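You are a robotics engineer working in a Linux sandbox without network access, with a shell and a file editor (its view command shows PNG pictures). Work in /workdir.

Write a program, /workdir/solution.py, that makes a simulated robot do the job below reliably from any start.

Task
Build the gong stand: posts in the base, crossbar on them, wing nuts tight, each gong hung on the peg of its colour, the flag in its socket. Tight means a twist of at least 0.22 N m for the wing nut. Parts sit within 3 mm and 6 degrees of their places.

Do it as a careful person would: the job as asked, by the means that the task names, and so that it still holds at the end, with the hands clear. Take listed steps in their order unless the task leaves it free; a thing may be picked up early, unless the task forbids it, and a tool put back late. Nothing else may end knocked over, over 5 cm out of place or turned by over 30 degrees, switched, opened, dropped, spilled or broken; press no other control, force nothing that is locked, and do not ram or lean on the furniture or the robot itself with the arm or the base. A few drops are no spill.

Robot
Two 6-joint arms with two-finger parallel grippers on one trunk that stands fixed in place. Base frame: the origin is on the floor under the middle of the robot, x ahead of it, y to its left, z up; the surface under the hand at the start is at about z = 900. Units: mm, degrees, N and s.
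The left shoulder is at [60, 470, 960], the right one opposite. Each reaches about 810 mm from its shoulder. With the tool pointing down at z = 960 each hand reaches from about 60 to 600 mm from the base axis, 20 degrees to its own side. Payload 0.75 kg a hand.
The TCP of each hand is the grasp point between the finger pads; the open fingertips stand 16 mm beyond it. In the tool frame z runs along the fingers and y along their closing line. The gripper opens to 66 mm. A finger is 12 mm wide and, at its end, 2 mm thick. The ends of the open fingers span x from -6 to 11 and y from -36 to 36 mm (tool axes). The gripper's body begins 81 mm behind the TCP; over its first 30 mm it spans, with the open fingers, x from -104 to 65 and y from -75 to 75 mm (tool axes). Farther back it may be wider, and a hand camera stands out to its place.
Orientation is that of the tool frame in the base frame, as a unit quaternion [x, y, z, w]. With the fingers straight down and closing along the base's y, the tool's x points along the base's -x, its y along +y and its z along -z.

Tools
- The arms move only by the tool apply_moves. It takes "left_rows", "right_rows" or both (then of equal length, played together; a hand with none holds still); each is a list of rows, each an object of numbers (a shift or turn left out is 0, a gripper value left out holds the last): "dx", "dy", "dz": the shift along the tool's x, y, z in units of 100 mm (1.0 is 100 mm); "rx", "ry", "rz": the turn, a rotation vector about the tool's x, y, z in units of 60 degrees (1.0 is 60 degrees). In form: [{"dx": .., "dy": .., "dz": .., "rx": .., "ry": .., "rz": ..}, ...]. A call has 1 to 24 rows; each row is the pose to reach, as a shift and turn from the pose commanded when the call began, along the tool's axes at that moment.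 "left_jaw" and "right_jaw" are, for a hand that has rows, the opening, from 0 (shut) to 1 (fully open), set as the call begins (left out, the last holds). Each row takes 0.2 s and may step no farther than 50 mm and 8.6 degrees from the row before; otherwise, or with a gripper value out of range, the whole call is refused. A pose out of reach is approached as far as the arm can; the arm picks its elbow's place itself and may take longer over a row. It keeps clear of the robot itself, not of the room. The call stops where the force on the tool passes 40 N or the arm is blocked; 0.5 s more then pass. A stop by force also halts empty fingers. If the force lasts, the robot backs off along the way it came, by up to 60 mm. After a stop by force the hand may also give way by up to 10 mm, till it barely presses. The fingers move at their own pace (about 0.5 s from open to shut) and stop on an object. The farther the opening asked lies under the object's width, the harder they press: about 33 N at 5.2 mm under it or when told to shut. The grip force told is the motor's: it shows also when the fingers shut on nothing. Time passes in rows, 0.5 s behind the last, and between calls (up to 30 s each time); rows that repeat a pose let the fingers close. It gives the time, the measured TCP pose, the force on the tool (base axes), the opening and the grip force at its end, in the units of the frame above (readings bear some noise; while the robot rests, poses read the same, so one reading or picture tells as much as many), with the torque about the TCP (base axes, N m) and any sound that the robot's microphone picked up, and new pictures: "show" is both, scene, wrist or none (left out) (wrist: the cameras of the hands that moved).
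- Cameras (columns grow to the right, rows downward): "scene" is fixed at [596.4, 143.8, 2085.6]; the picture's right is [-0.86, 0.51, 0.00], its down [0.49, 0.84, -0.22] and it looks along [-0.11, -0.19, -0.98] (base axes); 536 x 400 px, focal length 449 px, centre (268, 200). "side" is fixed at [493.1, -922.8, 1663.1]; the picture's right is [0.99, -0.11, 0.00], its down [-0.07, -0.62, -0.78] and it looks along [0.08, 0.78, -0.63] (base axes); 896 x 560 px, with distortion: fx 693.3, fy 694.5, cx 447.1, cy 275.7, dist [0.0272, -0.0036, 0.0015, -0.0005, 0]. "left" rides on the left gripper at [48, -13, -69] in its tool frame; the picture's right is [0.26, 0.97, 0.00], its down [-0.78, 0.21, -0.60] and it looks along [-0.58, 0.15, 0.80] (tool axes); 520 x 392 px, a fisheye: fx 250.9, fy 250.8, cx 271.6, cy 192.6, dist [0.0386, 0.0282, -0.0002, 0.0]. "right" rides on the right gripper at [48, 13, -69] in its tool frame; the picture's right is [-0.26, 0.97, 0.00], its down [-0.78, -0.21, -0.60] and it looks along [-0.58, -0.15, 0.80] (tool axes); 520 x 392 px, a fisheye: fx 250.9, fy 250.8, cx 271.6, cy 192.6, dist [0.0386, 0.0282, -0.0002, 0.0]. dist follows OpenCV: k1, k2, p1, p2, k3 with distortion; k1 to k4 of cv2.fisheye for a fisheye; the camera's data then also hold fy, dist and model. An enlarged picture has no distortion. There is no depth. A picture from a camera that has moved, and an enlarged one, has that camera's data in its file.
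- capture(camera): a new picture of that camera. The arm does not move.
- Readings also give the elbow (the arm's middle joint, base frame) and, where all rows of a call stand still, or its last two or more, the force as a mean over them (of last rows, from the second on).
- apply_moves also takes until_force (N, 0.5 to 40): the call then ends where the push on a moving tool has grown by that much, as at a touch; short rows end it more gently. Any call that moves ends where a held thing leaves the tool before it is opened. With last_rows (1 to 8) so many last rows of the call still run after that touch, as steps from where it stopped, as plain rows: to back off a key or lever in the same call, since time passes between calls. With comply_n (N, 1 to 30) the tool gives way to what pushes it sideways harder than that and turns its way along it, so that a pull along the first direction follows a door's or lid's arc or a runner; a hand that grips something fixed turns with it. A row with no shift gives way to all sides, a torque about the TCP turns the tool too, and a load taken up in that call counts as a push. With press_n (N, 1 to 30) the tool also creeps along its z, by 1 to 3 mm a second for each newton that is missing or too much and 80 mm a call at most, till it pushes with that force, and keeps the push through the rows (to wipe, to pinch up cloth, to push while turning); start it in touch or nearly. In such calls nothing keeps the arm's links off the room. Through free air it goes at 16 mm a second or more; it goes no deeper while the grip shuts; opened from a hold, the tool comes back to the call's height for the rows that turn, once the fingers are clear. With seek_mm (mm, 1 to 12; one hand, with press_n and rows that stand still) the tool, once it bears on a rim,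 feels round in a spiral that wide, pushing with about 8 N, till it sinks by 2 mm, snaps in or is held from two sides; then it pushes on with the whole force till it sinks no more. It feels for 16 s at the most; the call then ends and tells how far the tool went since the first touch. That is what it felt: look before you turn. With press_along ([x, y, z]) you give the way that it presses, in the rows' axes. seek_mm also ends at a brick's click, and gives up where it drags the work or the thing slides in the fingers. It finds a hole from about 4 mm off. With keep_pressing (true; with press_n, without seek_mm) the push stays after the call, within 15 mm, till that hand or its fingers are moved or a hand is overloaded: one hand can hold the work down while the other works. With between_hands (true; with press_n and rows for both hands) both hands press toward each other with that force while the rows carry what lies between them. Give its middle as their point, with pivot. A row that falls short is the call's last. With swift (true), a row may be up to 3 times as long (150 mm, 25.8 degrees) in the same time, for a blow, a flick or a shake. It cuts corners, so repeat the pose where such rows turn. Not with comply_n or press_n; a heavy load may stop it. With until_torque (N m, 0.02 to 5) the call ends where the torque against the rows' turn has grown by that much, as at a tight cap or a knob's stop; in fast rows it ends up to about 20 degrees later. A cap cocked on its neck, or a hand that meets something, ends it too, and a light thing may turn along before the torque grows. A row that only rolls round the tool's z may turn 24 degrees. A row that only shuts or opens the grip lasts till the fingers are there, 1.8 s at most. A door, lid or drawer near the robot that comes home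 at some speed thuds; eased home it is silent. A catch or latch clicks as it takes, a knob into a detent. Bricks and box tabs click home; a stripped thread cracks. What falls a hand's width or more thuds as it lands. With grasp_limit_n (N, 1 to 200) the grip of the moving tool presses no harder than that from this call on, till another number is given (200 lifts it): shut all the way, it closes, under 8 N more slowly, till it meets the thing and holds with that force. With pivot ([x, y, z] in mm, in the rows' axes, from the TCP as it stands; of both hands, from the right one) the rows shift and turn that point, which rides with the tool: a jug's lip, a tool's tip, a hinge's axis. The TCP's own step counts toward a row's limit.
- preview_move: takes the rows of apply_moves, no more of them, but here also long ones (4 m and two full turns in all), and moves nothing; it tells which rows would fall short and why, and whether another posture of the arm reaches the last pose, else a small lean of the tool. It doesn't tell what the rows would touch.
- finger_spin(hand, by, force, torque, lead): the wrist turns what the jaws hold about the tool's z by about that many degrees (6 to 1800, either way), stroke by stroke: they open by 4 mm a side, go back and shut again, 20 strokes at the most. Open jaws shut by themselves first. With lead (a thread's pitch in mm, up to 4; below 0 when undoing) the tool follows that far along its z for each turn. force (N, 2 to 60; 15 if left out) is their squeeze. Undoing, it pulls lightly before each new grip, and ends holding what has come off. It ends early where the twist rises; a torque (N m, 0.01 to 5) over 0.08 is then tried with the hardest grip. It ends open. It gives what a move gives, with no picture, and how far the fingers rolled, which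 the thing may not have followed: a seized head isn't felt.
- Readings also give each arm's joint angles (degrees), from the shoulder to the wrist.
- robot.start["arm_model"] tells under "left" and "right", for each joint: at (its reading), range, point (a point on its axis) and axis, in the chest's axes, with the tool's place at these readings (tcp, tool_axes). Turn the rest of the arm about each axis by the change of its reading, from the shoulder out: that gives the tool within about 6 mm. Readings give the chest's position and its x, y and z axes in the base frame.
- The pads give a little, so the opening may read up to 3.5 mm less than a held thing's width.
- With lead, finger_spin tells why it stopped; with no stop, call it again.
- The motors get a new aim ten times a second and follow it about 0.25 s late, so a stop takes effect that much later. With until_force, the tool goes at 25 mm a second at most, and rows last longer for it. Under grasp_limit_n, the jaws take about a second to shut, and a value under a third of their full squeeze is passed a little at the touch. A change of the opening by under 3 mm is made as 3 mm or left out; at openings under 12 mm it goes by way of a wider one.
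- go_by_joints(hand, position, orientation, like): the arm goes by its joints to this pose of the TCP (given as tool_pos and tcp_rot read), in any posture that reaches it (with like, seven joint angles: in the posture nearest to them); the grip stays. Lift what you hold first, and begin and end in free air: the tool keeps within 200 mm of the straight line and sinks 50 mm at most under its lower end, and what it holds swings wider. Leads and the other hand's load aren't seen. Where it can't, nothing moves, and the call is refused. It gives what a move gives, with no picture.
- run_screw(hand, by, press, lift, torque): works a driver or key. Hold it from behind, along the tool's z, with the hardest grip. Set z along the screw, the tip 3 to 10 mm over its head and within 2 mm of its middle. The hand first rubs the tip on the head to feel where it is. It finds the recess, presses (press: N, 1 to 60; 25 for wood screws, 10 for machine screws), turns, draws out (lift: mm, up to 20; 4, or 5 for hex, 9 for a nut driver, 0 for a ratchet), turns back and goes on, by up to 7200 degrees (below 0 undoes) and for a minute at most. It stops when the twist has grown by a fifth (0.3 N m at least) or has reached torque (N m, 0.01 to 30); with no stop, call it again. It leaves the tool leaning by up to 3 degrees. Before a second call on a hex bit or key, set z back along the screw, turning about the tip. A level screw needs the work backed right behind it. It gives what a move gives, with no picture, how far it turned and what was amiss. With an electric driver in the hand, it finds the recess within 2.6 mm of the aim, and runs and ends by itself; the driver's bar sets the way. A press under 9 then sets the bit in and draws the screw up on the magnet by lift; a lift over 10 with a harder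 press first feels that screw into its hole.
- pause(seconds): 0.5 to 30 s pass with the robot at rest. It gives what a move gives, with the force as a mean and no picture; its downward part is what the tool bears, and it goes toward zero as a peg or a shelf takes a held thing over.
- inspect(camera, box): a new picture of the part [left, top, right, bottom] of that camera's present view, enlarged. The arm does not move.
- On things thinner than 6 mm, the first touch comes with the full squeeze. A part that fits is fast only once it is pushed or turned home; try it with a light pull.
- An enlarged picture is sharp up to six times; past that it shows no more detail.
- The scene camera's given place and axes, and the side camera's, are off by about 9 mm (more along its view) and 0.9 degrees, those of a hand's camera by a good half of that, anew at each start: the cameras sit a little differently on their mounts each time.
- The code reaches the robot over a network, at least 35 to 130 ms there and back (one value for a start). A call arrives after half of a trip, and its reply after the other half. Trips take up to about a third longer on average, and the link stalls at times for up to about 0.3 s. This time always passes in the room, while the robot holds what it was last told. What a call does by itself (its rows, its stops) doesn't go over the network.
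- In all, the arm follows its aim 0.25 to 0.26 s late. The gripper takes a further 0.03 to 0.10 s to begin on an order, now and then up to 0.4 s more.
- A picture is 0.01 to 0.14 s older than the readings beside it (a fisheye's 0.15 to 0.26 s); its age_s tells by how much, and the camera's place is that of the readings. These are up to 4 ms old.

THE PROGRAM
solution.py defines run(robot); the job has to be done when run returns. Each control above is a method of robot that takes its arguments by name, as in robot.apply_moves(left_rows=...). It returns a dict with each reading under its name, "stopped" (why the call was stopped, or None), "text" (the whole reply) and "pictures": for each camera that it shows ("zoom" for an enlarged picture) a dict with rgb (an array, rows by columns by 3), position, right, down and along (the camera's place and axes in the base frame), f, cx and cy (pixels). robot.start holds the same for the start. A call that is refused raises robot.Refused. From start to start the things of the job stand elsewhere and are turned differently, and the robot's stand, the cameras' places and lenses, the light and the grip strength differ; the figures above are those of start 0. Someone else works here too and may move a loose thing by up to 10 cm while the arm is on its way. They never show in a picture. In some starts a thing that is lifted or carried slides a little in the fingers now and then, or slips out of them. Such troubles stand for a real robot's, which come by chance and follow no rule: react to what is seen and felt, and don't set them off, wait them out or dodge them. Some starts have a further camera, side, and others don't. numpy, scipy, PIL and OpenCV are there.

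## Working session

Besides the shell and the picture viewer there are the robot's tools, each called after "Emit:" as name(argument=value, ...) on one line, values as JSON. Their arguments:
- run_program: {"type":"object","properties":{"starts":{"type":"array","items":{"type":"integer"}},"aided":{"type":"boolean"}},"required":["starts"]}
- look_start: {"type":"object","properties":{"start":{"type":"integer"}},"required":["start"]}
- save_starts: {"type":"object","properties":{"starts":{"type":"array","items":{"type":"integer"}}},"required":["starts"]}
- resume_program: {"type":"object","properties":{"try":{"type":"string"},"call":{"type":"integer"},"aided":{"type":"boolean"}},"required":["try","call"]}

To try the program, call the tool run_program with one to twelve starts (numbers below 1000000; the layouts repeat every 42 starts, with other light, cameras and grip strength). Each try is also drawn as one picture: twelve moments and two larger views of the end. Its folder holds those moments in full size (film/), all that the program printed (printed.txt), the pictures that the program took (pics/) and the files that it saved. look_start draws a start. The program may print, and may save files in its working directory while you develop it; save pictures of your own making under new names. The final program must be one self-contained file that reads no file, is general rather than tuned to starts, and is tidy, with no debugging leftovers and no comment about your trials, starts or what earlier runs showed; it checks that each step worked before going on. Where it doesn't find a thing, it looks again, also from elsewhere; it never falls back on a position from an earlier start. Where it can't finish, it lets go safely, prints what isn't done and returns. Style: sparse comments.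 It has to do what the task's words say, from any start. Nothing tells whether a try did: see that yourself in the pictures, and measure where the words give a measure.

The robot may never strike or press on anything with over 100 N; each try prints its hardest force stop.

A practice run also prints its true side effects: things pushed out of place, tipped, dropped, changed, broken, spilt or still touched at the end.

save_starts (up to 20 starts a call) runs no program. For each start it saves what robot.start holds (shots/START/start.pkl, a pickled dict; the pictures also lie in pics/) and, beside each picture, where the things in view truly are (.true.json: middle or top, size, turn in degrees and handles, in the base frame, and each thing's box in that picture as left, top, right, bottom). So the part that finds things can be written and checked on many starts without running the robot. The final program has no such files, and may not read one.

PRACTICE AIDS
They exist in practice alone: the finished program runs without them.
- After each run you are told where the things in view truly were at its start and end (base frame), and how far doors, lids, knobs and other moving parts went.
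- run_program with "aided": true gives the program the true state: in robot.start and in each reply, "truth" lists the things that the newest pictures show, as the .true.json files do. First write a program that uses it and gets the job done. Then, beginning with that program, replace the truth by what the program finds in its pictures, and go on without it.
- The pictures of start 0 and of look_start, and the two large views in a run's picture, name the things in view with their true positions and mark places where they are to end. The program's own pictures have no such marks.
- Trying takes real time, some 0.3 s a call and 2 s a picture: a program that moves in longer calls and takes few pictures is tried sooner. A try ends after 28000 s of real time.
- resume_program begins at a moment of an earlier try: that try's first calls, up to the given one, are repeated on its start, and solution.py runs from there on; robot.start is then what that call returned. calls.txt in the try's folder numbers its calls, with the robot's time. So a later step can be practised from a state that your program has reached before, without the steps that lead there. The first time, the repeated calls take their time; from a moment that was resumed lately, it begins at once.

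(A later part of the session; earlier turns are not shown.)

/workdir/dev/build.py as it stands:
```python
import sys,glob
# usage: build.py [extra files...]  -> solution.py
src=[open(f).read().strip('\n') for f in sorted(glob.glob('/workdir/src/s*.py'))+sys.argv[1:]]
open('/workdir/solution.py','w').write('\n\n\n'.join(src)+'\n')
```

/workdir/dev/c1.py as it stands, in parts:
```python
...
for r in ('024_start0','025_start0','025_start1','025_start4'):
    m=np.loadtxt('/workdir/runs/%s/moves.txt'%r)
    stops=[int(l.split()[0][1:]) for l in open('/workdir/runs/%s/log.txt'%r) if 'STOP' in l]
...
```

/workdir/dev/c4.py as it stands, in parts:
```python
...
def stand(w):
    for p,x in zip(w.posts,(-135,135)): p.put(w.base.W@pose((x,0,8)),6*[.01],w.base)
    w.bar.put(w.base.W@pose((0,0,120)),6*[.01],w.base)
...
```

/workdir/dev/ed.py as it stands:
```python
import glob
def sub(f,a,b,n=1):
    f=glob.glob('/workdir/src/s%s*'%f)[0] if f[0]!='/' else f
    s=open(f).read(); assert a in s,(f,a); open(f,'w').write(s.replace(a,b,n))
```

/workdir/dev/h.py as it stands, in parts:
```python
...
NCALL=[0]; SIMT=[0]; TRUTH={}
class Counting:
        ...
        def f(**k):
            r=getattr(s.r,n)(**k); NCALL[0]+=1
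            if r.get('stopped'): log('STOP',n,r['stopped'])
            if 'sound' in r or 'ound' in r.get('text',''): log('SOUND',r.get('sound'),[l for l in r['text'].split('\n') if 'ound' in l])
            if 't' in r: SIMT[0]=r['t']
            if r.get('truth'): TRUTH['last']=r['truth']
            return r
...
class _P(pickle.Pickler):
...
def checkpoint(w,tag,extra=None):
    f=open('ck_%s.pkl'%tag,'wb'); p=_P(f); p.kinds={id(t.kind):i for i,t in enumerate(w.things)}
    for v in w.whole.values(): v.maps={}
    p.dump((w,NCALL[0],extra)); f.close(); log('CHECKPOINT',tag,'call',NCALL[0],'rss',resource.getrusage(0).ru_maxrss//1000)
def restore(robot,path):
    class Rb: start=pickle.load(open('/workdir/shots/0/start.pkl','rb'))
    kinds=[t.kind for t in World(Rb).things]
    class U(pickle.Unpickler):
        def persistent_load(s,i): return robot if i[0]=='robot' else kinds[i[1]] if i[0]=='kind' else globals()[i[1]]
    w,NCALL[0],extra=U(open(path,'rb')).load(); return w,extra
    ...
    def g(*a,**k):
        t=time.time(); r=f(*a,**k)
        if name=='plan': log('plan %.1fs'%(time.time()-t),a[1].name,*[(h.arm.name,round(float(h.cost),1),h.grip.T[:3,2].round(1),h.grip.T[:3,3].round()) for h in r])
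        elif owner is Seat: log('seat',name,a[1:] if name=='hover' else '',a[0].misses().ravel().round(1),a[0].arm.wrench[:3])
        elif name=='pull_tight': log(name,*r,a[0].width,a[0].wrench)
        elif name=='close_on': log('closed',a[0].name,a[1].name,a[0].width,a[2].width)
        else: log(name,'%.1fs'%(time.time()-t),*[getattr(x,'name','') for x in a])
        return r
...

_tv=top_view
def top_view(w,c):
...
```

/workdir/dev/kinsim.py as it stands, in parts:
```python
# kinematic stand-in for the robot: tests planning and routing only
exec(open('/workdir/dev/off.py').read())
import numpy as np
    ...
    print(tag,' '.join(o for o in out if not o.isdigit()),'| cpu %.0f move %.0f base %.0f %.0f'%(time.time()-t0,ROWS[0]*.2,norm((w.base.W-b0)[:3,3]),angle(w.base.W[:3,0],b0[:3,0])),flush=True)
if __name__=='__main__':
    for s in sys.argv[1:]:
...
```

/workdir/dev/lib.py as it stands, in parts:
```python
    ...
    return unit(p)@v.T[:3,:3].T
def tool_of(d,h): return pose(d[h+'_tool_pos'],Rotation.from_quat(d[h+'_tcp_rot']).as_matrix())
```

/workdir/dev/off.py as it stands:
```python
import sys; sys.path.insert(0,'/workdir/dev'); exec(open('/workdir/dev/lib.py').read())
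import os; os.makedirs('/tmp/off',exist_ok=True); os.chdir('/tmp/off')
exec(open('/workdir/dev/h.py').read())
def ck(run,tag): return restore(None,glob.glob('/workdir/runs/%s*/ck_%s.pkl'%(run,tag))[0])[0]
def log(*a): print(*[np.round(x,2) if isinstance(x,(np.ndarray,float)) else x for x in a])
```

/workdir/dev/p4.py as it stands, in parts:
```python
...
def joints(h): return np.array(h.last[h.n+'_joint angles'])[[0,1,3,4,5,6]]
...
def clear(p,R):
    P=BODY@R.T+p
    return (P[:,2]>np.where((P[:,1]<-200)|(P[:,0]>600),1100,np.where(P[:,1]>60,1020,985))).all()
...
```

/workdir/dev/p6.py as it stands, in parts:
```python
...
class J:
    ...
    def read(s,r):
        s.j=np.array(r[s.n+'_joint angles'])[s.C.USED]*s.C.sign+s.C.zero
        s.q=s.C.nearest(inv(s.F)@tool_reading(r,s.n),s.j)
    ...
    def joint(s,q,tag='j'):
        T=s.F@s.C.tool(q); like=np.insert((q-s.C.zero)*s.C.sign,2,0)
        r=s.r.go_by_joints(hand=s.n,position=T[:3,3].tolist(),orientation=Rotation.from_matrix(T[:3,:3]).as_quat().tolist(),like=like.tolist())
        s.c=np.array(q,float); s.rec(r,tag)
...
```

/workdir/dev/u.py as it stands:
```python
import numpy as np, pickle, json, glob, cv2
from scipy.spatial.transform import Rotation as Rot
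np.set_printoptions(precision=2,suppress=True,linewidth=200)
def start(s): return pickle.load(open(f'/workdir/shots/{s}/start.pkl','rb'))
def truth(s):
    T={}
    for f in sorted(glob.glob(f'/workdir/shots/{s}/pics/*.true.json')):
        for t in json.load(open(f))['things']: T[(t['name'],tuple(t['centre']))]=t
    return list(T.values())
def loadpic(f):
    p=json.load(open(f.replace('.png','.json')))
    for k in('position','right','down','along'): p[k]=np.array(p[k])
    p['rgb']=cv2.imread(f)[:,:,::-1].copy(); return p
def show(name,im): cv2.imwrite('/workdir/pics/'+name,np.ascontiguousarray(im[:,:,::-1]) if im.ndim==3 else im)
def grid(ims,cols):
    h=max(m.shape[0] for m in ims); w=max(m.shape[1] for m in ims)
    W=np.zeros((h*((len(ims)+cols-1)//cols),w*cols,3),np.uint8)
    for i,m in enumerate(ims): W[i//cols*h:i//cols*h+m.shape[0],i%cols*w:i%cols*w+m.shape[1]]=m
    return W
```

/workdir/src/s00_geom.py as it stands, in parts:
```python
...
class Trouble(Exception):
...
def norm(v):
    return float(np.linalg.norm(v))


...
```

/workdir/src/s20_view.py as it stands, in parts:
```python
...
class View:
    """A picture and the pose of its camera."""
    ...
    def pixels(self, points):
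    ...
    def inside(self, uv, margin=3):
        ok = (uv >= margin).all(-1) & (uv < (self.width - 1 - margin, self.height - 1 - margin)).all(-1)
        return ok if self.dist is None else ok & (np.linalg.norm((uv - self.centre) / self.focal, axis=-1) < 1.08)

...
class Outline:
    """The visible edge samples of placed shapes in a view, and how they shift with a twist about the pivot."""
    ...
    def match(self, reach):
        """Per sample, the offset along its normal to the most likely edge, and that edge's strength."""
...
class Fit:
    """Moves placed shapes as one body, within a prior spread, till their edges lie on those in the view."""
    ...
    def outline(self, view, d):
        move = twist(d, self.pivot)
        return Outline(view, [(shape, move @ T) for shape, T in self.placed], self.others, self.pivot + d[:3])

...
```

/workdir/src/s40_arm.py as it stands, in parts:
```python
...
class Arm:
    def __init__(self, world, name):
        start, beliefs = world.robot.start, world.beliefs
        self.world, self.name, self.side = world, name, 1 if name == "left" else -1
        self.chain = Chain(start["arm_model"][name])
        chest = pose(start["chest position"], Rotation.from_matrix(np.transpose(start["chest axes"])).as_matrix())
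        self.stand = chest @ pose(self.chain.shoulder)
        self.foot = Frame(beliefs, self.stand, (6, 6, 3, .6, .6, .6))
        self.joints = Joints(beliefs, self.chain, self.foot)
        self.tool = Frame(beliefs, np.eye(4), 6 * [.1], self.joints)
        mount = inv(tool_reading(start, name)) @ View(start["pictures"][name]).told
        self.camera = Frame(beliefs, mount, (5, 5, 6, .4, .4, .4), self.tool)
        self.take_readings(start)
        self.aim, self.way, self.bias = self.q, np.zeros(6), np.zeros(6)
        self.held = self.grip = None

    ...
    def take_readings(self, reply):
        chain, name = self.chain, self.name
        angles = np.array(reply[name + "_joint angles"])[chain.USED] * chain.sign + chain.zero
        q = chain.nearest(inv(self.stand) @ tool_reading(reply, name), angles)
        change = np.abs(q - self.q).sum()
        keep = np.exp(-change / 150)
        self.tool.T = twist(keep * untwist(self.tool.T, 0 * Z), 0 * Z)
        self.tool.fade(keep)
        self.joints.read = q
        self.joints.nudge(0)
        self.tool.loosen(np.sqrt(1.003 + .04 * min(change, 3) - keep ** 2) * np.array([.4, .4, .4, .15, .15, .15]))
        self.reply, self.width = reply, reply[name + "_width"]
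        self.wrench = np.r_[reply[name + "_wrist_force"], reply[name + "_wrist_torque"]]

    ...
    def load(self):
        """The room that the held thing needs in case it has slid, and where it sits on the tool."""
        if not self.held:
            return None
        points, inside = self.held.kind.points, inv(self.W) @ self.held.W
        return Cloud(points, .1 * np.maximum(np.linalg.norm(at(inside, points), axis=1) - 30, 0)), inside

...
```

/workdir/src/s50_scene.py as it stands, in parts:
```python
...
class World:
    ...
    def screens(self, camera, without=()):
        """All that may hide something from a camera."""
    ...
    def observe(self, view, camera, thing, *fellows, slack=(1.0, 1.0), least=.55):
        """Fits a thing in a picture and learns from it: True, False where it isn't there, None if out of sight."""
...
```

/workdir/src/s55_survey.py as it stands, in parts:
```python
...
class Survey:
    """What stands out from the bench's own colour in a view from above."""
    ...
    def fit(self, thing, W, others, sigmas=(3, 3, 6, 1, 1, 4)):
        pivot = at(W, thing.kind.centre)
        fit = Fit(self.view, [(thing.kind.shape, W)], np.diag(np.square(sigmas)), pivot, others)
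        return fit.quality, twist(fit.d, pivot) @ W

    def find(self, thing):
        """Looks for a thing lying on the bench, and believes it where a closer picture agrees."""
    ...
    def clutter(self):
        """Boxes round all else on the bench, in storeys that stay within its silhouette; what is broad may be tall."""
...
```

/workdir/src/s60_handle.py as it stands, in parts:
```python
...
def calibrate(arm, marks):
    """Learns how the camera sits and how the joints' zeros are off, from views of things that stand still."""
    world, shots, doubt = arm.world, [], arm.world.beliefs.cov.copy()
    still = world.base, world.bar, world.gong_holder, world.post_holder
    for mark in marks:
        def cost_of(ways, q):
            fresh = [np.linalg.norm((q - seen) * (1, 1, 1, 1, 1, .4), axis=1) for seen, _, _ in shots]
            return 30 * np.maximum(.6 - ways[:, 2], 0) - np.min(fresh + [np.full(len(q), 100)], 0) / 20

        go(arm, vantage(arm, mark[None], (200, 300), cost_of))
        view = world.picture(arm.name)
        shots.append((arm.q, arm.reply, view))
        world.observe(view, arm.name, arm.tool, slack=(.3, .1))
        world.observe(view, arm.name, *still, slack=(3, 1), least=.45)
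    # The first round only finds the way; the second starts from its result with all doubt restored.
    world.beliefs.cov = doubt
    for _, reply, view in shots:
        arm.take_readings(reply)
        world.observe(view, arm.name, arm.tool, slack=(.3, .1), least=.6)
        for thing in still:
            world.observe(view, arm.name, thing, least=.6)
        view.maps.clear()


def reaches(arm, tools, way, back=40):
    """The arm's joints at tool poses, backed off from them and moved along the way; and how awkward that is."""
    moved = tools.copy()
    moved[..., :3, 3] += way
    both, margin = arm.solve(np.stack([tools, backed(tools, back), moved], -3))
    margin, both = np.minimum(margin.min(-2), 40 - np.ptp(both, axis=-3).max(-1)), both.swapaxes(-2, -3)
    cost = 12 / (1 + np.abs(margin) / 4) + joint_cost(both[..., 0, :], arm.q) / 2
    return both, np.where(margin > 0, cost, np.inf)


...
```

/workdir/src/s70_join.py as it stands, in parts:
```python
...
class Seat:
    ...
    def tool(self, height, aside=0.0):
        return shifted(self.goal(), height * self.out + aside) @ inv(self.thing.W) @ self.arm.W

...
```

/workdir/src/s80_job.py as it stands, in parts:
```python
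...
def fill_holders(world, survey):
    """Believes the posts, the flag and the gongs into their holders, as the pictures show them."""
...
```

```bash
cd /workdir/dev; cat lib.py; cat > rp.py <<'EOF'
# replays the pictures of a run's beginning (survey + calibration) offline
exec(open('/workdir/dev/off.py').read())
import json
from PIL import Image
class Replay:
    Refused=KeyError
    def __init__(s,run):
        s.d=glob.glob('/workdir/runs/'+run)[0]; s.start=start(int(s.d.split('start')[1]))
        calls=[l.split() for l in open(s.d+'/calls.txt')]; pc=[int(c[0]) for c in calls if c[3] in('capture','inspect')]
        fs=sorted([f for f in glob.glob(s.d+'/pics/*.png') if not f.split('/')[-1].startswith('000')],key=lambda f:int(f.split('/')[-1].split('_')[0]))
        s.pics=list(zip(pc,fs)); s.moves=np.loadtxt(s.d+'/moves.txt'); s.k=0
    def pic(s,f):
        p=json.load(open(f[:-3]+'json')); p['rgb']=np.array(Image.open(f).convert('RGB')); return p
    def reply(s,w,call):
        r=dict(s.start); r.pop('pictures')
        for a in w.arms:
            m=s.moves[(s.moves[:,0]<call)&(s.moves[:,1]==a.side)][-1]; q=m[8:14]; T=a.stand@a.chain.tool(q)
            r[a.name+'_tool_pos']=T[:3,3]; r[a.name+'_tcp_rot']=Rotation.from_matrix(T[:3,:3]).as_quat(); r[a.name+'_width']=m[-1]
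            r[a.name+'_joint angles']=np.insert((q-a.chain.zero)*a.chain.sign,2,0)
        return r
    def goto(s,w,call):
        r=s.reply(w,call)
        for a in w.arms: a.take_readings(r)
        NCALL[0]=call
def prepared(run):
    """world after the survey of the big things, from cached pickle"""
    R=Replay(run); f='/tmp/off/ck_pre_%s.pkl'%run
    if os.path.exists(f): w=restore(None,f)[0]
    else:
        w=World(R); w.robot=None
        top=sorted(glob.glob(R.d+'/top*.pkl'))[0]; n=int(top[-8:-4]); R.goto(w,n)
        zs=[R.pic(f) for c,f in R.pics if n<c<n+8 and 'zoom' in f]
        def picture(camera,points=None,margin=0):
            vs=[View(p,w.cameras['scene'].W) for p in zs]
            return max(vs,key=lambda v:v.inside(v.pixels(points)).mean()*1e5+v.focal[0]*1e-3)
        w.picture=picture; g=globals(); g['top_view']=lambda *a:View(pickle.load(open(top,'rb')))
        sv=Survey(w); w.rim=sv.outline()
        for t in (w.base,w.gong_holder,w.post_holder): assert sv.find(t)
        fill_holders(w,sv); assert sv.find(w.bar); w.clutter=sv.clutter(); del w.picture
        checkpoint(w,'pre_'+run)
    return R,w
def shots_of(R,name): return [(c,R.pic(f)) for c,f in R.pics if f.endswith(name+'.png')][:6]
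RUNS=['027_start%d'%s for s in (3,4,5,6,7,10,11)]+['028_start%d'%s for s in (0,1,2,3,5,6,13,14)]
if __name__=='__main__':
    World.note=lambda *a:None
    ims=[]
    for run in RUNS:
        R,w=prepared(run)
        for n in ('left','right'):
            ims.append(np.max([p['rgb'] for c,p in shots_of(R,n)],0))
    show('/tmp/m.png',cv2.resize(grid(ims,6),None,fx=.5,fy=.5,interpolation=cv2.INTER_AREA))
EOF
export OMP_NUM_THREADS=1 OPENBLAS_NUM_THREADS=1; python3 build.py; time python3 rp.py
```

```text
import glob as _g, os as _os
for _f in sorted(_g.glob('/workdir/src/s*.py')):
    exec(compile(open(_f).read(),_f,'exec'))
from u import start, truth, loadpic, show, grid, pickle, json, glob
def draw(view,placed,others=(),k=2,col=(0,255,0),im=None,crop=None):
    im=cv2.resize(view.rgb,None,fx=k,fy=k,interpolation=cv2.INTER_CUBIC) if im is None else im
    o=Outline(view,placed,others,np.zeros(3))
    for p,n,s in zip(o.uv,o.normal,o.sign):
        c=(p+.5)*k-.5; t=n[::-1]*(1,-1)*1.5
        cv2.line(im,tuple(int(x*16) for x in c-t),tuple(int(x*16) for x in c+t),col,1,cv2.LINE_AA,4)
        if s and crop=='sign': cv2.line(im,tuple(int(x*16) for x in c),tuple(int(x*16) for x in c+n*s*4),(255,0,0),1,cv2.LINE_AA,4)
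    return im
def rays(v,uv):
    d=(np.asarray(uv,float)-v.centre)/v.focal
    if v.dist is None: p=np.concatenate([d,np.ones_like(d[...,:1])],-1)
    else:
        b=np.linalg.norm(d,axis=-1,keepdims=True); t=b.copy()
        for _ in range(12): t=b/(1+sum(k*t**(2*i+2) for i,k in enumerate(v.dist)))
        p=np.concatenate([d/b*np.sin(t),np.cos(t)],-1)
    return unit(p)@v.T[:3,:3].T
def tool_of(d,h): return pose(d[h+'_tool_pos'],Rotation.from_quat(d[h+'_tcp_rot']).as_matrix())
CHECKPOINT pre_027_start3 call 19 rss 309
CHECKPOINT pre_027_start4 call 19 rss 333
CHECKPOINT pre_027_start5 call 21 rss 352
CHECKPOINT pre_027_start6 call 18 rss 372
CHECKPOINT pre_027_start7 call 18 rss 391
CHECKPOINT pre_027_start10 call 19 rss 411
CHECKPOINT pre_027_start11 call 17 rss 411
CHECKPOINT pre_028_start0 call 18 rss 411
CHECKPOINT pre_028_start1 call 19 rss 411
CHECKPOINT pre_028_start2 call 20 rss 431
CHECKPOINT pre_028_start3 call 19 rss 441
CHECKPOINT pre_028_start5 call 21 rss 461
CHECKPOINT pre_028_start6 call 18 rss 479
CHECKPOINT pre_028_start13 call 15 rss 498
CHECKPOINT pre_028_start14 call 20 rss 498
real	2m17.729s
user	2m16.508s
sys	0m1.607s
```

View /tmp/m.png

```text
The path /tmp/m.png does not exist. Please provide a valid path.
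```

```bash
cd /workdir/dev; cat u.py | head -30; find /tmp /workdir/dev -name "m.png" -newer rp.py
```

```text
import numpy as np, pickle, json, glob, cv2
from scipy.spatial.transform import Rotation as Rot
np.set_printoptions(precision=2,suppress=True,linewidth=200)
def start(s): return pickle.load(open(f'/workdir/shots/{s}/start.pkl','rb'))
def truth(s):
    T={}
    for f in sorted(glob.glob(f'/workdir/shots/{s}/pics/*.true.json')):
        for t in json.load(open(f))['things']: T[(t['name'],tuple(t['centre']))]=t
    return list(T.values())
def loadpic(f):
    p=json.load(open(f.replace('.png','.json')))
    for k in('position','right','down','along'): p[k]=np.array(p[k])
    p['rgb']=cv2.imread(f)[:,:,::-1].copy(); return p
def show(name,im): cv2.imwrite('/workdir/pics/'+name,np.ascontiguousarray(im[:,:,::-1]) if im.ndim==3 else im)
def grid(ims,cols):
    h=max(m.shape[0] for m in ims); w=max(m.shape[1] for m in ims)
    W=np.zeros((h*((len(ims)+cols-1)//cols),w*cols,3),np.uint8)
    for i,m in enumerate(ims): W[i//cols*h:i//cols*h+m.shape[0],i%cols*w:i%cols*w+m.shape[1]]=m
    return Wfind: ‘/tmp/bash_tool_f30c97fe-c950-4c5c-b44c-97ff194a4a2a’: Permission denied
```

```bash
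cd /workdir/dev; sed -i "s#show('/tmp/m.png'#show('m.png'#" rp.py; export OMP_NUM_THREADS=1 OPENBLAS_NUM_THREADS=1; python3 rp.py; ls -la ../pics/m.png
```

```text
-rw-r--r-- 1 agent agent 2413135 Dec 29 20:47 ../pics/m.png
```

View /workdir/pics/m.png

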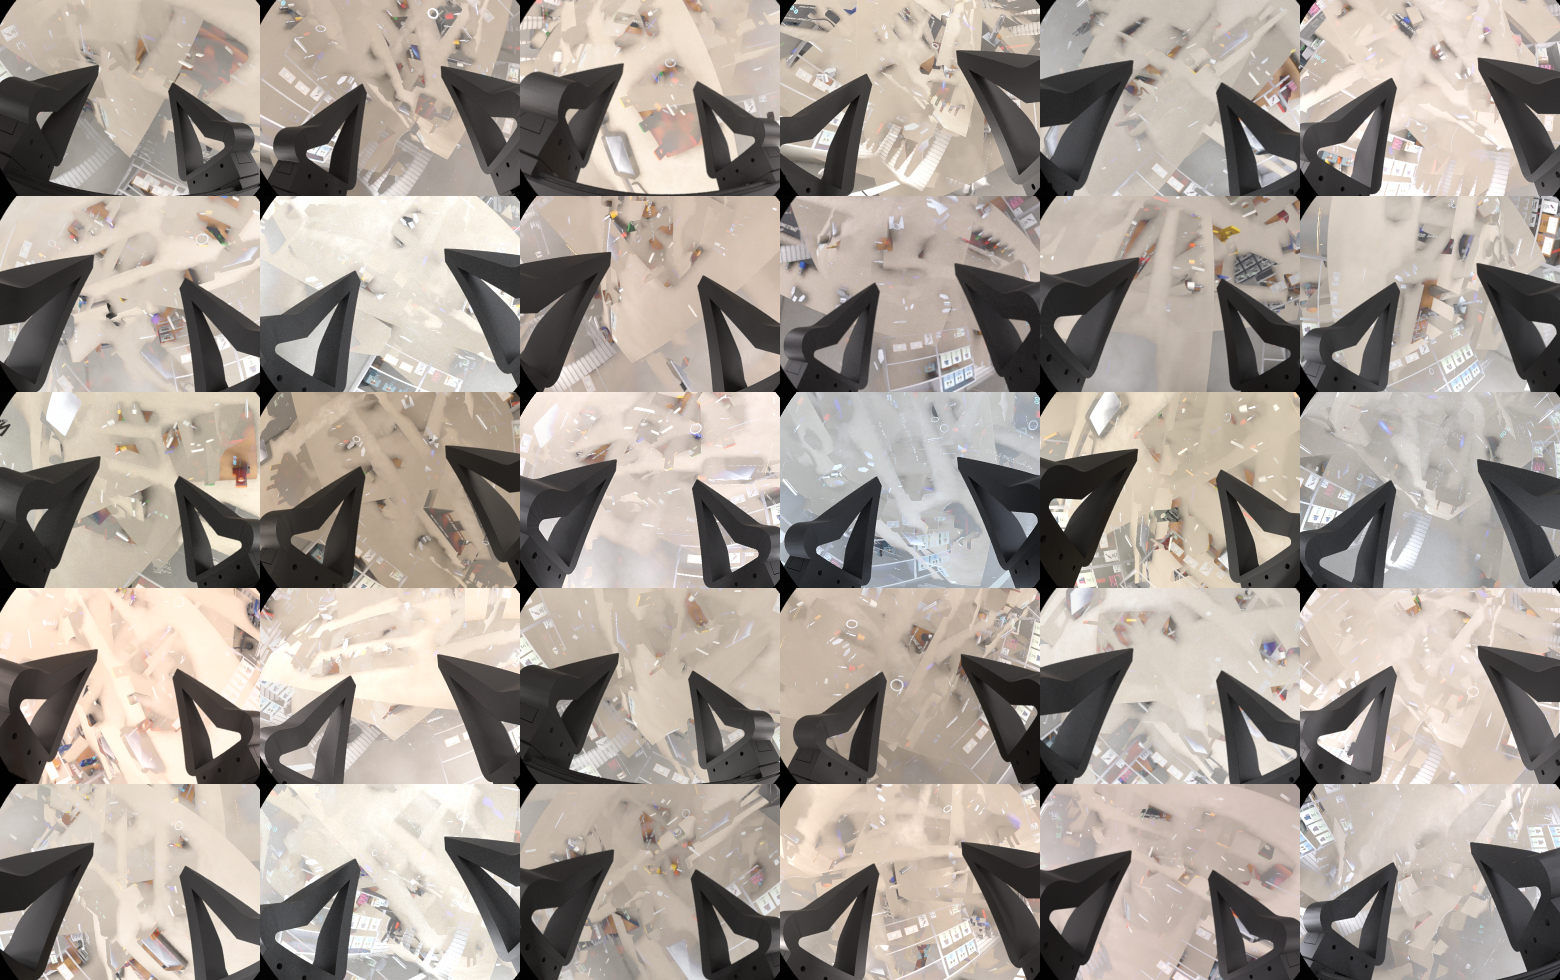

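```bash
cd /workdir/dev; export OMP_NUM_THREADS=1 OPENBLAS_NUM_THREADS=1; cat > /tmp/e.py <<'EOF'
from ed import sub
s=open('/workdir/src/s60_handle.py').read()
a=s.index("        view = world.picture(arm.name)\n        shots.append"); b=s.index("def reaches(")
s=s[:a]+'''        view = world.picture(arm.name)
        shots.append((arm.q, arm.reply, view))
        world.observe(view, arm.name, *still, slack=(3, 1), least=.45)
    # Only the fingers stay dark through all the pictures.
    fingers, brightest = copy.copy(view), np.max([view.image for _, _, view in shots], 0)
    fingers.maps, fingers.image = {}, np.maximum(brightest, .5 * np.median(brightest))
    fingers.rgb = fingers.image.astype(np.uint8)
    # Each round starts from the result of the last, with all doubt restored.
    for parts in ([still], [still], [[thing] for thing in still]):
        if not world.observe(fingers, arm.name, arm.tool, slack=(.3, .1)):
            raise Trouble("the %s camera doesn't make out its fingers" % arm.name)
        world.beliefs.cov = doubt.copy()
        world.observe(fingers, arm.name, arm.tool, slack=(.3, .1))
        for _, reply, view in shots:
            arm.take_readings(reply)
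            for things in parts:
                world.observe(view, arm.name, *things, least=.6)
            view.maps.clear()


'''+s[b:]
open('/workdir/src/s60_handle.py','w').write(s)
EOF
PYTHONPATH=. python3 /tmp/e.py
cat > cal.py <<'EOF'
exec(open('/workdir/dev/rp.py').read().split("if __name__")[0])
import re
REC=[]
World.note=lambda s,view,cam,th,pl,ot,fit: REC.append((getattr(th,'name','fingers'),len(pl),fit.quality,fit.d,fit.support))
_ob=World.observe
def later(R,name):
    out=[]
    for l in open(R.d+'/log.txt'):
        if 'CHECKPOINT 2' in l: break
        m=re.match(r'\[(\d+) .*fit %s base'%name,l)
        if m and int(m[1])>shots_of(R,'right')[-1][0]: out.append(int(m[1]))
    return [(c,R.pic(dict(R.pics)[c])) for c in out[::3]]
def log(*a): pass
for run in sys.argv[1:] or RUNS:
    R,w=prepared(run); t0=time.time()
    for arm in w.arms:
        sh=shots_of(R,arm.name); REC.clear(); it=iter(sh)
        def picture(c):
            n,p=next(it); R.goto(w,n); return View(p,w.cameras[c].W)
        w.picture=picture; vantage=go=lambda *a:None
        c0=arm.camera.T.copy()
        try: calibrate(arm,[0*Z]*6)
        except Trouble as e: print(e)
        fq=[r[2] for r in REC if r[0]=='fingers']; joint=[r for r in REC if r[1]==4]; last=[r for r in REC if r[1]==1]
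        print(run[2:],arm.name[0],'fq',np.round(fq[::5],2),'joint',*[np.round([r[2] for r in joint[k:k+6]],2).min() for k in range(0,len(joint),6)],'last',*['%s%.2f'%(n[0],np.median([r[2] for r in last if r[0]==n] or [0])) for n in('base','crossbar')],'cam',(arm.camera.T-c0)[:3,3].round(),'off',arm.joints.offset.round(1),end=' ')
        errs=[]
        for c,p in later(R,arm.name):
            R.goto(w,c); v=View(p,arm.camera.W); pl=[(w.base.kind.shape,w.base.W)]; ot=w.screens(arm.name,(w.base,)); ln=Outline(v,pl,ot,0*Z)
            if len(ln.uv)<10: continue
            f=Fit(v,pl,np.diag([25,25,25,1,1,1.]),ln.points.mean(0),ot); errs.append('%.1f(%.1f)'%(norm(f.d[:3]),f.quality))
        print('later',*errs[:4],flush=True)
EOF
(python3 cal.py 027_start3 028_start3 028_start5 028_start6 027_start6 027_start5 028_start13 > /tmp/c1.txt 2>&1 &  python3 cal.py 027_start4 027_start7 027_start10 027_start11 028_start0 028_start1 028_start2 028_start14 > /tmp/c2.txt 2>&1; wait); cat /tmp/c1.txt /tmp/c2.txt
```

```text
7_start3 l fq [0.97 0.97] joint 0.52 0.72 0.7 last b0.87 c0.73 cam [ 11.  -1. -13.] off [-0.8  0.4 -0.3  4.9  0.5  0.1] later 7.7(0.7) 4.2(0.5) 1.6(0.7) 5.3(0.6)
7_start3 r fq [0.97 0.98] joint 0.73 0.75 0.75 last b0.89 c0.77 cam [ 6. -5. -5.] off [ 1.2 -0.2 -0.  -4.4 -0.5  0.9] later 2.4(0.9) 6.6(0.4) 3.9(0.4)
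8_start3 l fq [0.97 0.98] joint 0.78 0.8 0.8 last b0.88 c0.77 cam [ 11.  -1. -13.] off [-0.9  0.5 -0.1  4.8  0.3  0.4] later 2.6(0.7) 1.6(0.6) 5.2(0.6) 4.3(0.6)
8_start3 r fq [0.96 0.97] joint 0.65 0.65 0.66 last b0.87 c0.77 cam [ 6. -4. -5.] off [ 1.2 -0.   0.5 -3.9 -0.5  0.7] later 3.7(0.6) 0.8(0.4) 5.5(0.4)
8_start5 l fq [0.97 0.98] joint 0.74 0.54 0.52 last b0.85 c0.74 cam [-2.  0.  6.] off [-0.5  0.5 -0.3 -0.4 -0.3 -0.5] later
8_start5 r fq [0.97 0.98] joint 0.75 0.75 0.75 last b0.88 c0.77 cam [-3. -1.  1.] off [-0.  -0.3 -0.3 -1.4  0.7 -2.1] later
8_start6 l fq [0.98 0.98] joint 0.8 0.82 0.82 last b0.88 c0.82 cam [-5. -1.  9.] off [ 0.1 -0.1 -0.  -0.2  0.8  3.1] later 0.5(0.5) 1.9(0.4) 2.1(0.7) 5.9(0.5)
8_start6 r fq [0.97 0.97] joint 0.77 0.8 0.8 last b0.89 c0.79 cam [-7. -7.  2.] off [ 0.8 -0.2 -0.3 -2.  -1.5 -1.4] later 4.5(0.8) 6.9(0.6) 3.0(0.6) 3.5(0.7)
7_start6 l fq [0.95 0.96] joint 0.74 0.67 0.5 last b0.90 c0.83 cam [-5. -2.  9.] off [ 0.2 -0.7 -0.8 -0.1  0.9  3.7] later 5.6(0.6) 4.8(0.5) 3.7(0.7) 1.4(0.5)
7_start6 r fq [0.97 0.97] joint 0.79 0.79 0.79 last b0.91 c0.83 cam [-7. -6.  2.] off [ 0.4  0.1 -0.2 -1.6 -1.6 -1.7] later 1.9(0.9) 4.3(0.7) 4.5(0.7) 2.0(0.4)
7_start5 l fq [0.97 0.97] joint 0.78 0.57 0.49 last b0.85 c0.74 cam [-1. -0.  6.] off [-1.   1.  -0.9 -0.1 -0.4  0.6] later 5.6(0.7) 6.1(0.5) 4.4(0.6) 6.6(0.5)
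7_start5 r fq [0.97 0.98] joint 0.49 0.42 0.42 last b0.89 c0.80 cam [-3. -1.  1.] off [ 1.4 -0.6 -0.5 -1.5  0.9 -1.9] later 2.7(0.9) 6.1(0.6) 3.9(0.6) 4.9(0.6)
8_start13 l fq [0.95 0.95] joint 0.51 0.74 0.74 last b0.77 c0.78 cam [4. 1. 1.] off [ 0.2  0.9  0.2 -3.8 -0.7  0.7] later 4.1(0.6) 5.2(0.5) 4.1(0.7) 9.3(0.5)
8_start13 r fq [0.97 0.98] joint 0.77 0.77 0.77 last b0.84 c0.82 cam [-3. -2.  3.] off [-0.9 -0.4 -0.1  2.3 -0.5 -0.1] later 2.4(0.4) 1.1(0.3) 2.6(0.5) 0.7(0.4)
7_start4 l fq [0.97 0.98] joint 0.73 0.74 0.74 last b0.82 c0.76 cam [  4.  -6. -10.] off [ 0.1  0.4 -0.2 -0.  -1.2  0.9] later 3.6(0.3) 2.1(0.7) 4.3(0.6)
7_start4 r fq [0.97 0.97] joint 0.76 0.85 0.85 last b0.92 c0.80 cam [-11.   1.   3.] off [-0.3  0.2  0.1  1.5 -1.4  0.4] later 3.9(0.9) 2.2(0.8) 6.9(0.7) 2.8(0.6)
7_start7 l fq [0.95 0.96] joint 0.57 0.46 0.47 last b0.86 c0.75 cam [-6.  2.  8.] off [-0.8 -0.5 -1.   2.2  2.7 -2.7] later 3.5(0.3) 4.7(0.7) 7.6(0.5)
7_start7 r fq [0.98 0.98] joint 0.52 0.53 0.53 last b0.82 c0.70 cam [ 5.  1. -2.] off [ 0.4  0.4  0.1 -3.1  2.2 -2.5] later 3.6(0.9) 2.2(0.7) 2.5(0.6) 2.1(0.6)
7_start10 l fq [0.95 0.95] joint 0.76 0.77 0.77 last b0.85 c0.74 cam [ 1. -3.  1.] off [-0.6  0.3 -0.2  2.4 -0.1 -0.7] later 4.8(0.7) 5.5(0.6) 2.4(0.7) 1.1(0.6)
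7_start10 r fq [0.97 0.98] joint 0.53 0.49 0.48 last b0.88 c0.76 cam [ 4.  1. -1.] off [ 0.   0.4 -0.4 -0.5  2.   1.1] later 1.3(0.9) 1.7(0.4) 3.9(0.5) 7.7(0.2)
7_start11 l fq [0.97 0.98] joint 0.78 0.78 0.78 last b0.81 c0.80 cam [ 3. -3. -3.] off [ 0.5  0.1 -0.4 -2.8 -0.3  0.5] later 3.0(0.5) 6.6(0.7) 8.2(0.5)
7_start11 r fq [0.92 0.93] joint 0.74 0.62 0.61 last b0.88 c0.84 cam [-4. -7. -2.] off [-0.8  1.4 -0.   1.4 -1.5  1.2] later 2.9(0.9) 1.7(0.7) 5.2(0.7) 4.1(0.3)
8_start0 l fq [0.97 0.98] joint 0.77 0.78 0.78 last b0.90 c0.79 cam [ 5. -1. -0.] off [ 0.6  0.1 -0.  -2.8  2.3 -0.4] later 2.7(0.7) 4.3(0.5) 2.2(0.7) 4.1(0.5)
8_start0 r fq [0.98 0.98] joint 0.75 0.75 0.75 last b0.91 c0.84 cam [ 5. -1. -2.] off [ 0.1  0.2 -0.4 -0.  -1.   3.7] later 3.7(0.5) 0.5(0.4) 2.1(0.4) 7.4(0.3)
8_start1 l fq [0.97 0.97] joint 0.79 0.81 0.81 last b0.87 c0.80 cam [-2.  0. -1.] off [ 0.8  0.4  0.  -3.   1.5 -1.7] later 2.5(0.7) 4.0(0.5) 1.0(0.7) 2.3(0.5)
8_start1 r fq [0.97 0.98] joint 0.78 0.78 0.78 last b0.84 c0.77 cam [2. 2. 6.] off [-0.2 -0.3 -0.3  2.2  1.5 -0.5] later 2.0(0.5) 2.3(0.7) 1.6(0.5)
8_start2 l fq [0.98 0.98] joint 0.76 0.76 0.76 last b0.89 c0.75 cam [ 1. -1. -4.] off [ 0.5  0.1 -0.3 -1.   1.3 -0.6] later
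8_start2 r fq [0.97 0.97] joint 0.85 0.85 0.85 last b0.91 c0.82 cam [2. 1. 6.] off [ 0.9 -0.6 -0.6 -2.7 -1.  -2.1] later
8_start14 l fq [0.96 0.97] joint 0.77 0.77 0.77 last b0.85 c0.82 cam [6. 2. 0.] off [-0.3  0.9 -0.8 -0.4  0.1 -3. ] later 1.9(1.0) 2.6(0.7) 1.3(0.6) 3.1(0.6)
8_start14 r fq [0.98 0.98] joint 0.77 0.78 0.78 last b0.89 c0.77 cam [ 0.  3. -8.] off [ 0.3  0.4 -0.6 -1.8 -0.5 -0.9] later 1.8(0.8) 5.7(0.6) 4.2(0.7) 1.4(0.5)
```

```bash
cd /workdir/dev; export OMP_NUM_THREADS=1 OPENBLAS_NUM_THREADS=1; cat > cal2.py <<'EOF'
exec(open('/workdir/dev/rp.py').read().split("if __name__")[0])
REC=[]
def note(s,view,cam,th,pl,ot,fit):
    im=None
    if len(pl)==4:
        im=view.rgb.copy()
        for d,col in ((np.zeros(6),(255,0,0)),(fit.d,(0,255,0))):
            for p in fit.outline(view,d).uv[::2]: cv2.circle(im,tuple(int(x*16) for x in p),10,col,-1,cv2.LINE_AA,4)
        REC.append((fit.quality,fit.d,im))
World.note=note
def log(*a): pass
ims=[]
for spec in sys.argv[1:]:
    run,side=spec.split(':')
    R,w=prepared(run)
    for arm in w.arms:
        sh=shots_of(R,arm.name); REC.clear(); it=iter(sh)
        def picture(c):
            n,p=next(it); R.goto(w,n); return View(p,w.cameras[c].W)
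        w.picture=picture; vantage=go=lambda *a:None
        calibrate(arm,[0*Z]*6)
        if arm.name[0]==side:
            print(spec)
            for k in range(0,len(REC),6): print('  ',*['%.2f/%.1f'%(r[0],norm(r[1][:3])) for r in REC[k:k+6]])
            ims.append(min(REC[-6:],key=lambda r:r[0])[2]); break
show('m.png',grid(ims,3))
EOF
python3 cal2.py 028_start5:l 027_start5:r 027_start7:l 027_start7:r 027_start10:r 027_start6:l
```

```text
028_start5:l
   0.54/28.0 0.77/13.3 0.76/14.4 0.74/8.5 0.84/6.3 0.79/2.0
   0.54/1.8 0.77/1.9 0.80/3.8 0.75/5.4 0.84/1.7 0.79/2.2
   0.50/3.2 0.77/1.3 0.80/3.1 0.75/4.9 0.84/1.6 0.80/2.2
027_start5:r
   0.75/22.2 0.75/1.9 0.79/32.2 0.81/1.5 0.68/14.9 0.73/5.8
   0.75/2.3 0.75/1.4 0.82/4.5 0.81/1.8 0.74/2.5 0.74/1.8
   0.76/0.8 0.76/1.4 0.81/9.5 0.81/1.7 0.77/1.4 0.74/2.8
027_start7:l
   0.57/29.6 0.82/5.2 0.65/24.9 0.69/6.8 0.86/9.9 0.72/12.1
   0.51/1.2 0.47/9.7 0.50/12.0 0.50/11.4 0.51/7.1 0.65/12.3
   0.51/7.8 0.48/16.0 0.50/3.7 0.50/4.2 0.47/18.6 0.65/0.3
027_start7:r
   0.74/38.4 0.75/3.7 0.75/12.9 0.76/0.5 0.68/5.3 0.65/4.2
   0.74/0.6 0.74/0.8 0.75/0.3 0.76/0.3 0.68/2.4 0.65/3.5
   0.74/0.8 0.73/0.8 0.75/0.8 0.76/0.3 0.67/2.4 0.65/3.1
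027_start10:r
   0.77/17.1 0.77/4.4 0.75/7.2 0.72/0.7 0.53/2.0 0.59/3.2
   0.72/0.9 0.72/4.0 0.64/7.2 0.64/0.2 0.49/6.4 0.59/3.7
   0.70/0.3 0.70/3.9 0.63/1.2 0.63/0.1 0.48/6.7 0.59/4.5
027_start6:l
   0.80/11.4 0.80/3.4 0.76/10.4 0.74/1.4 0.78/7.1 0.77/5.7
   0.69/0.6 0.69/3.4 0.67/2.0 0.67/0.5 0.70/3.8 0.73/4.1
   0.51/7.3 0.50/6.7 0.66/1.2 0.66/0.2 0.69/4.3 0.73/3.4
```

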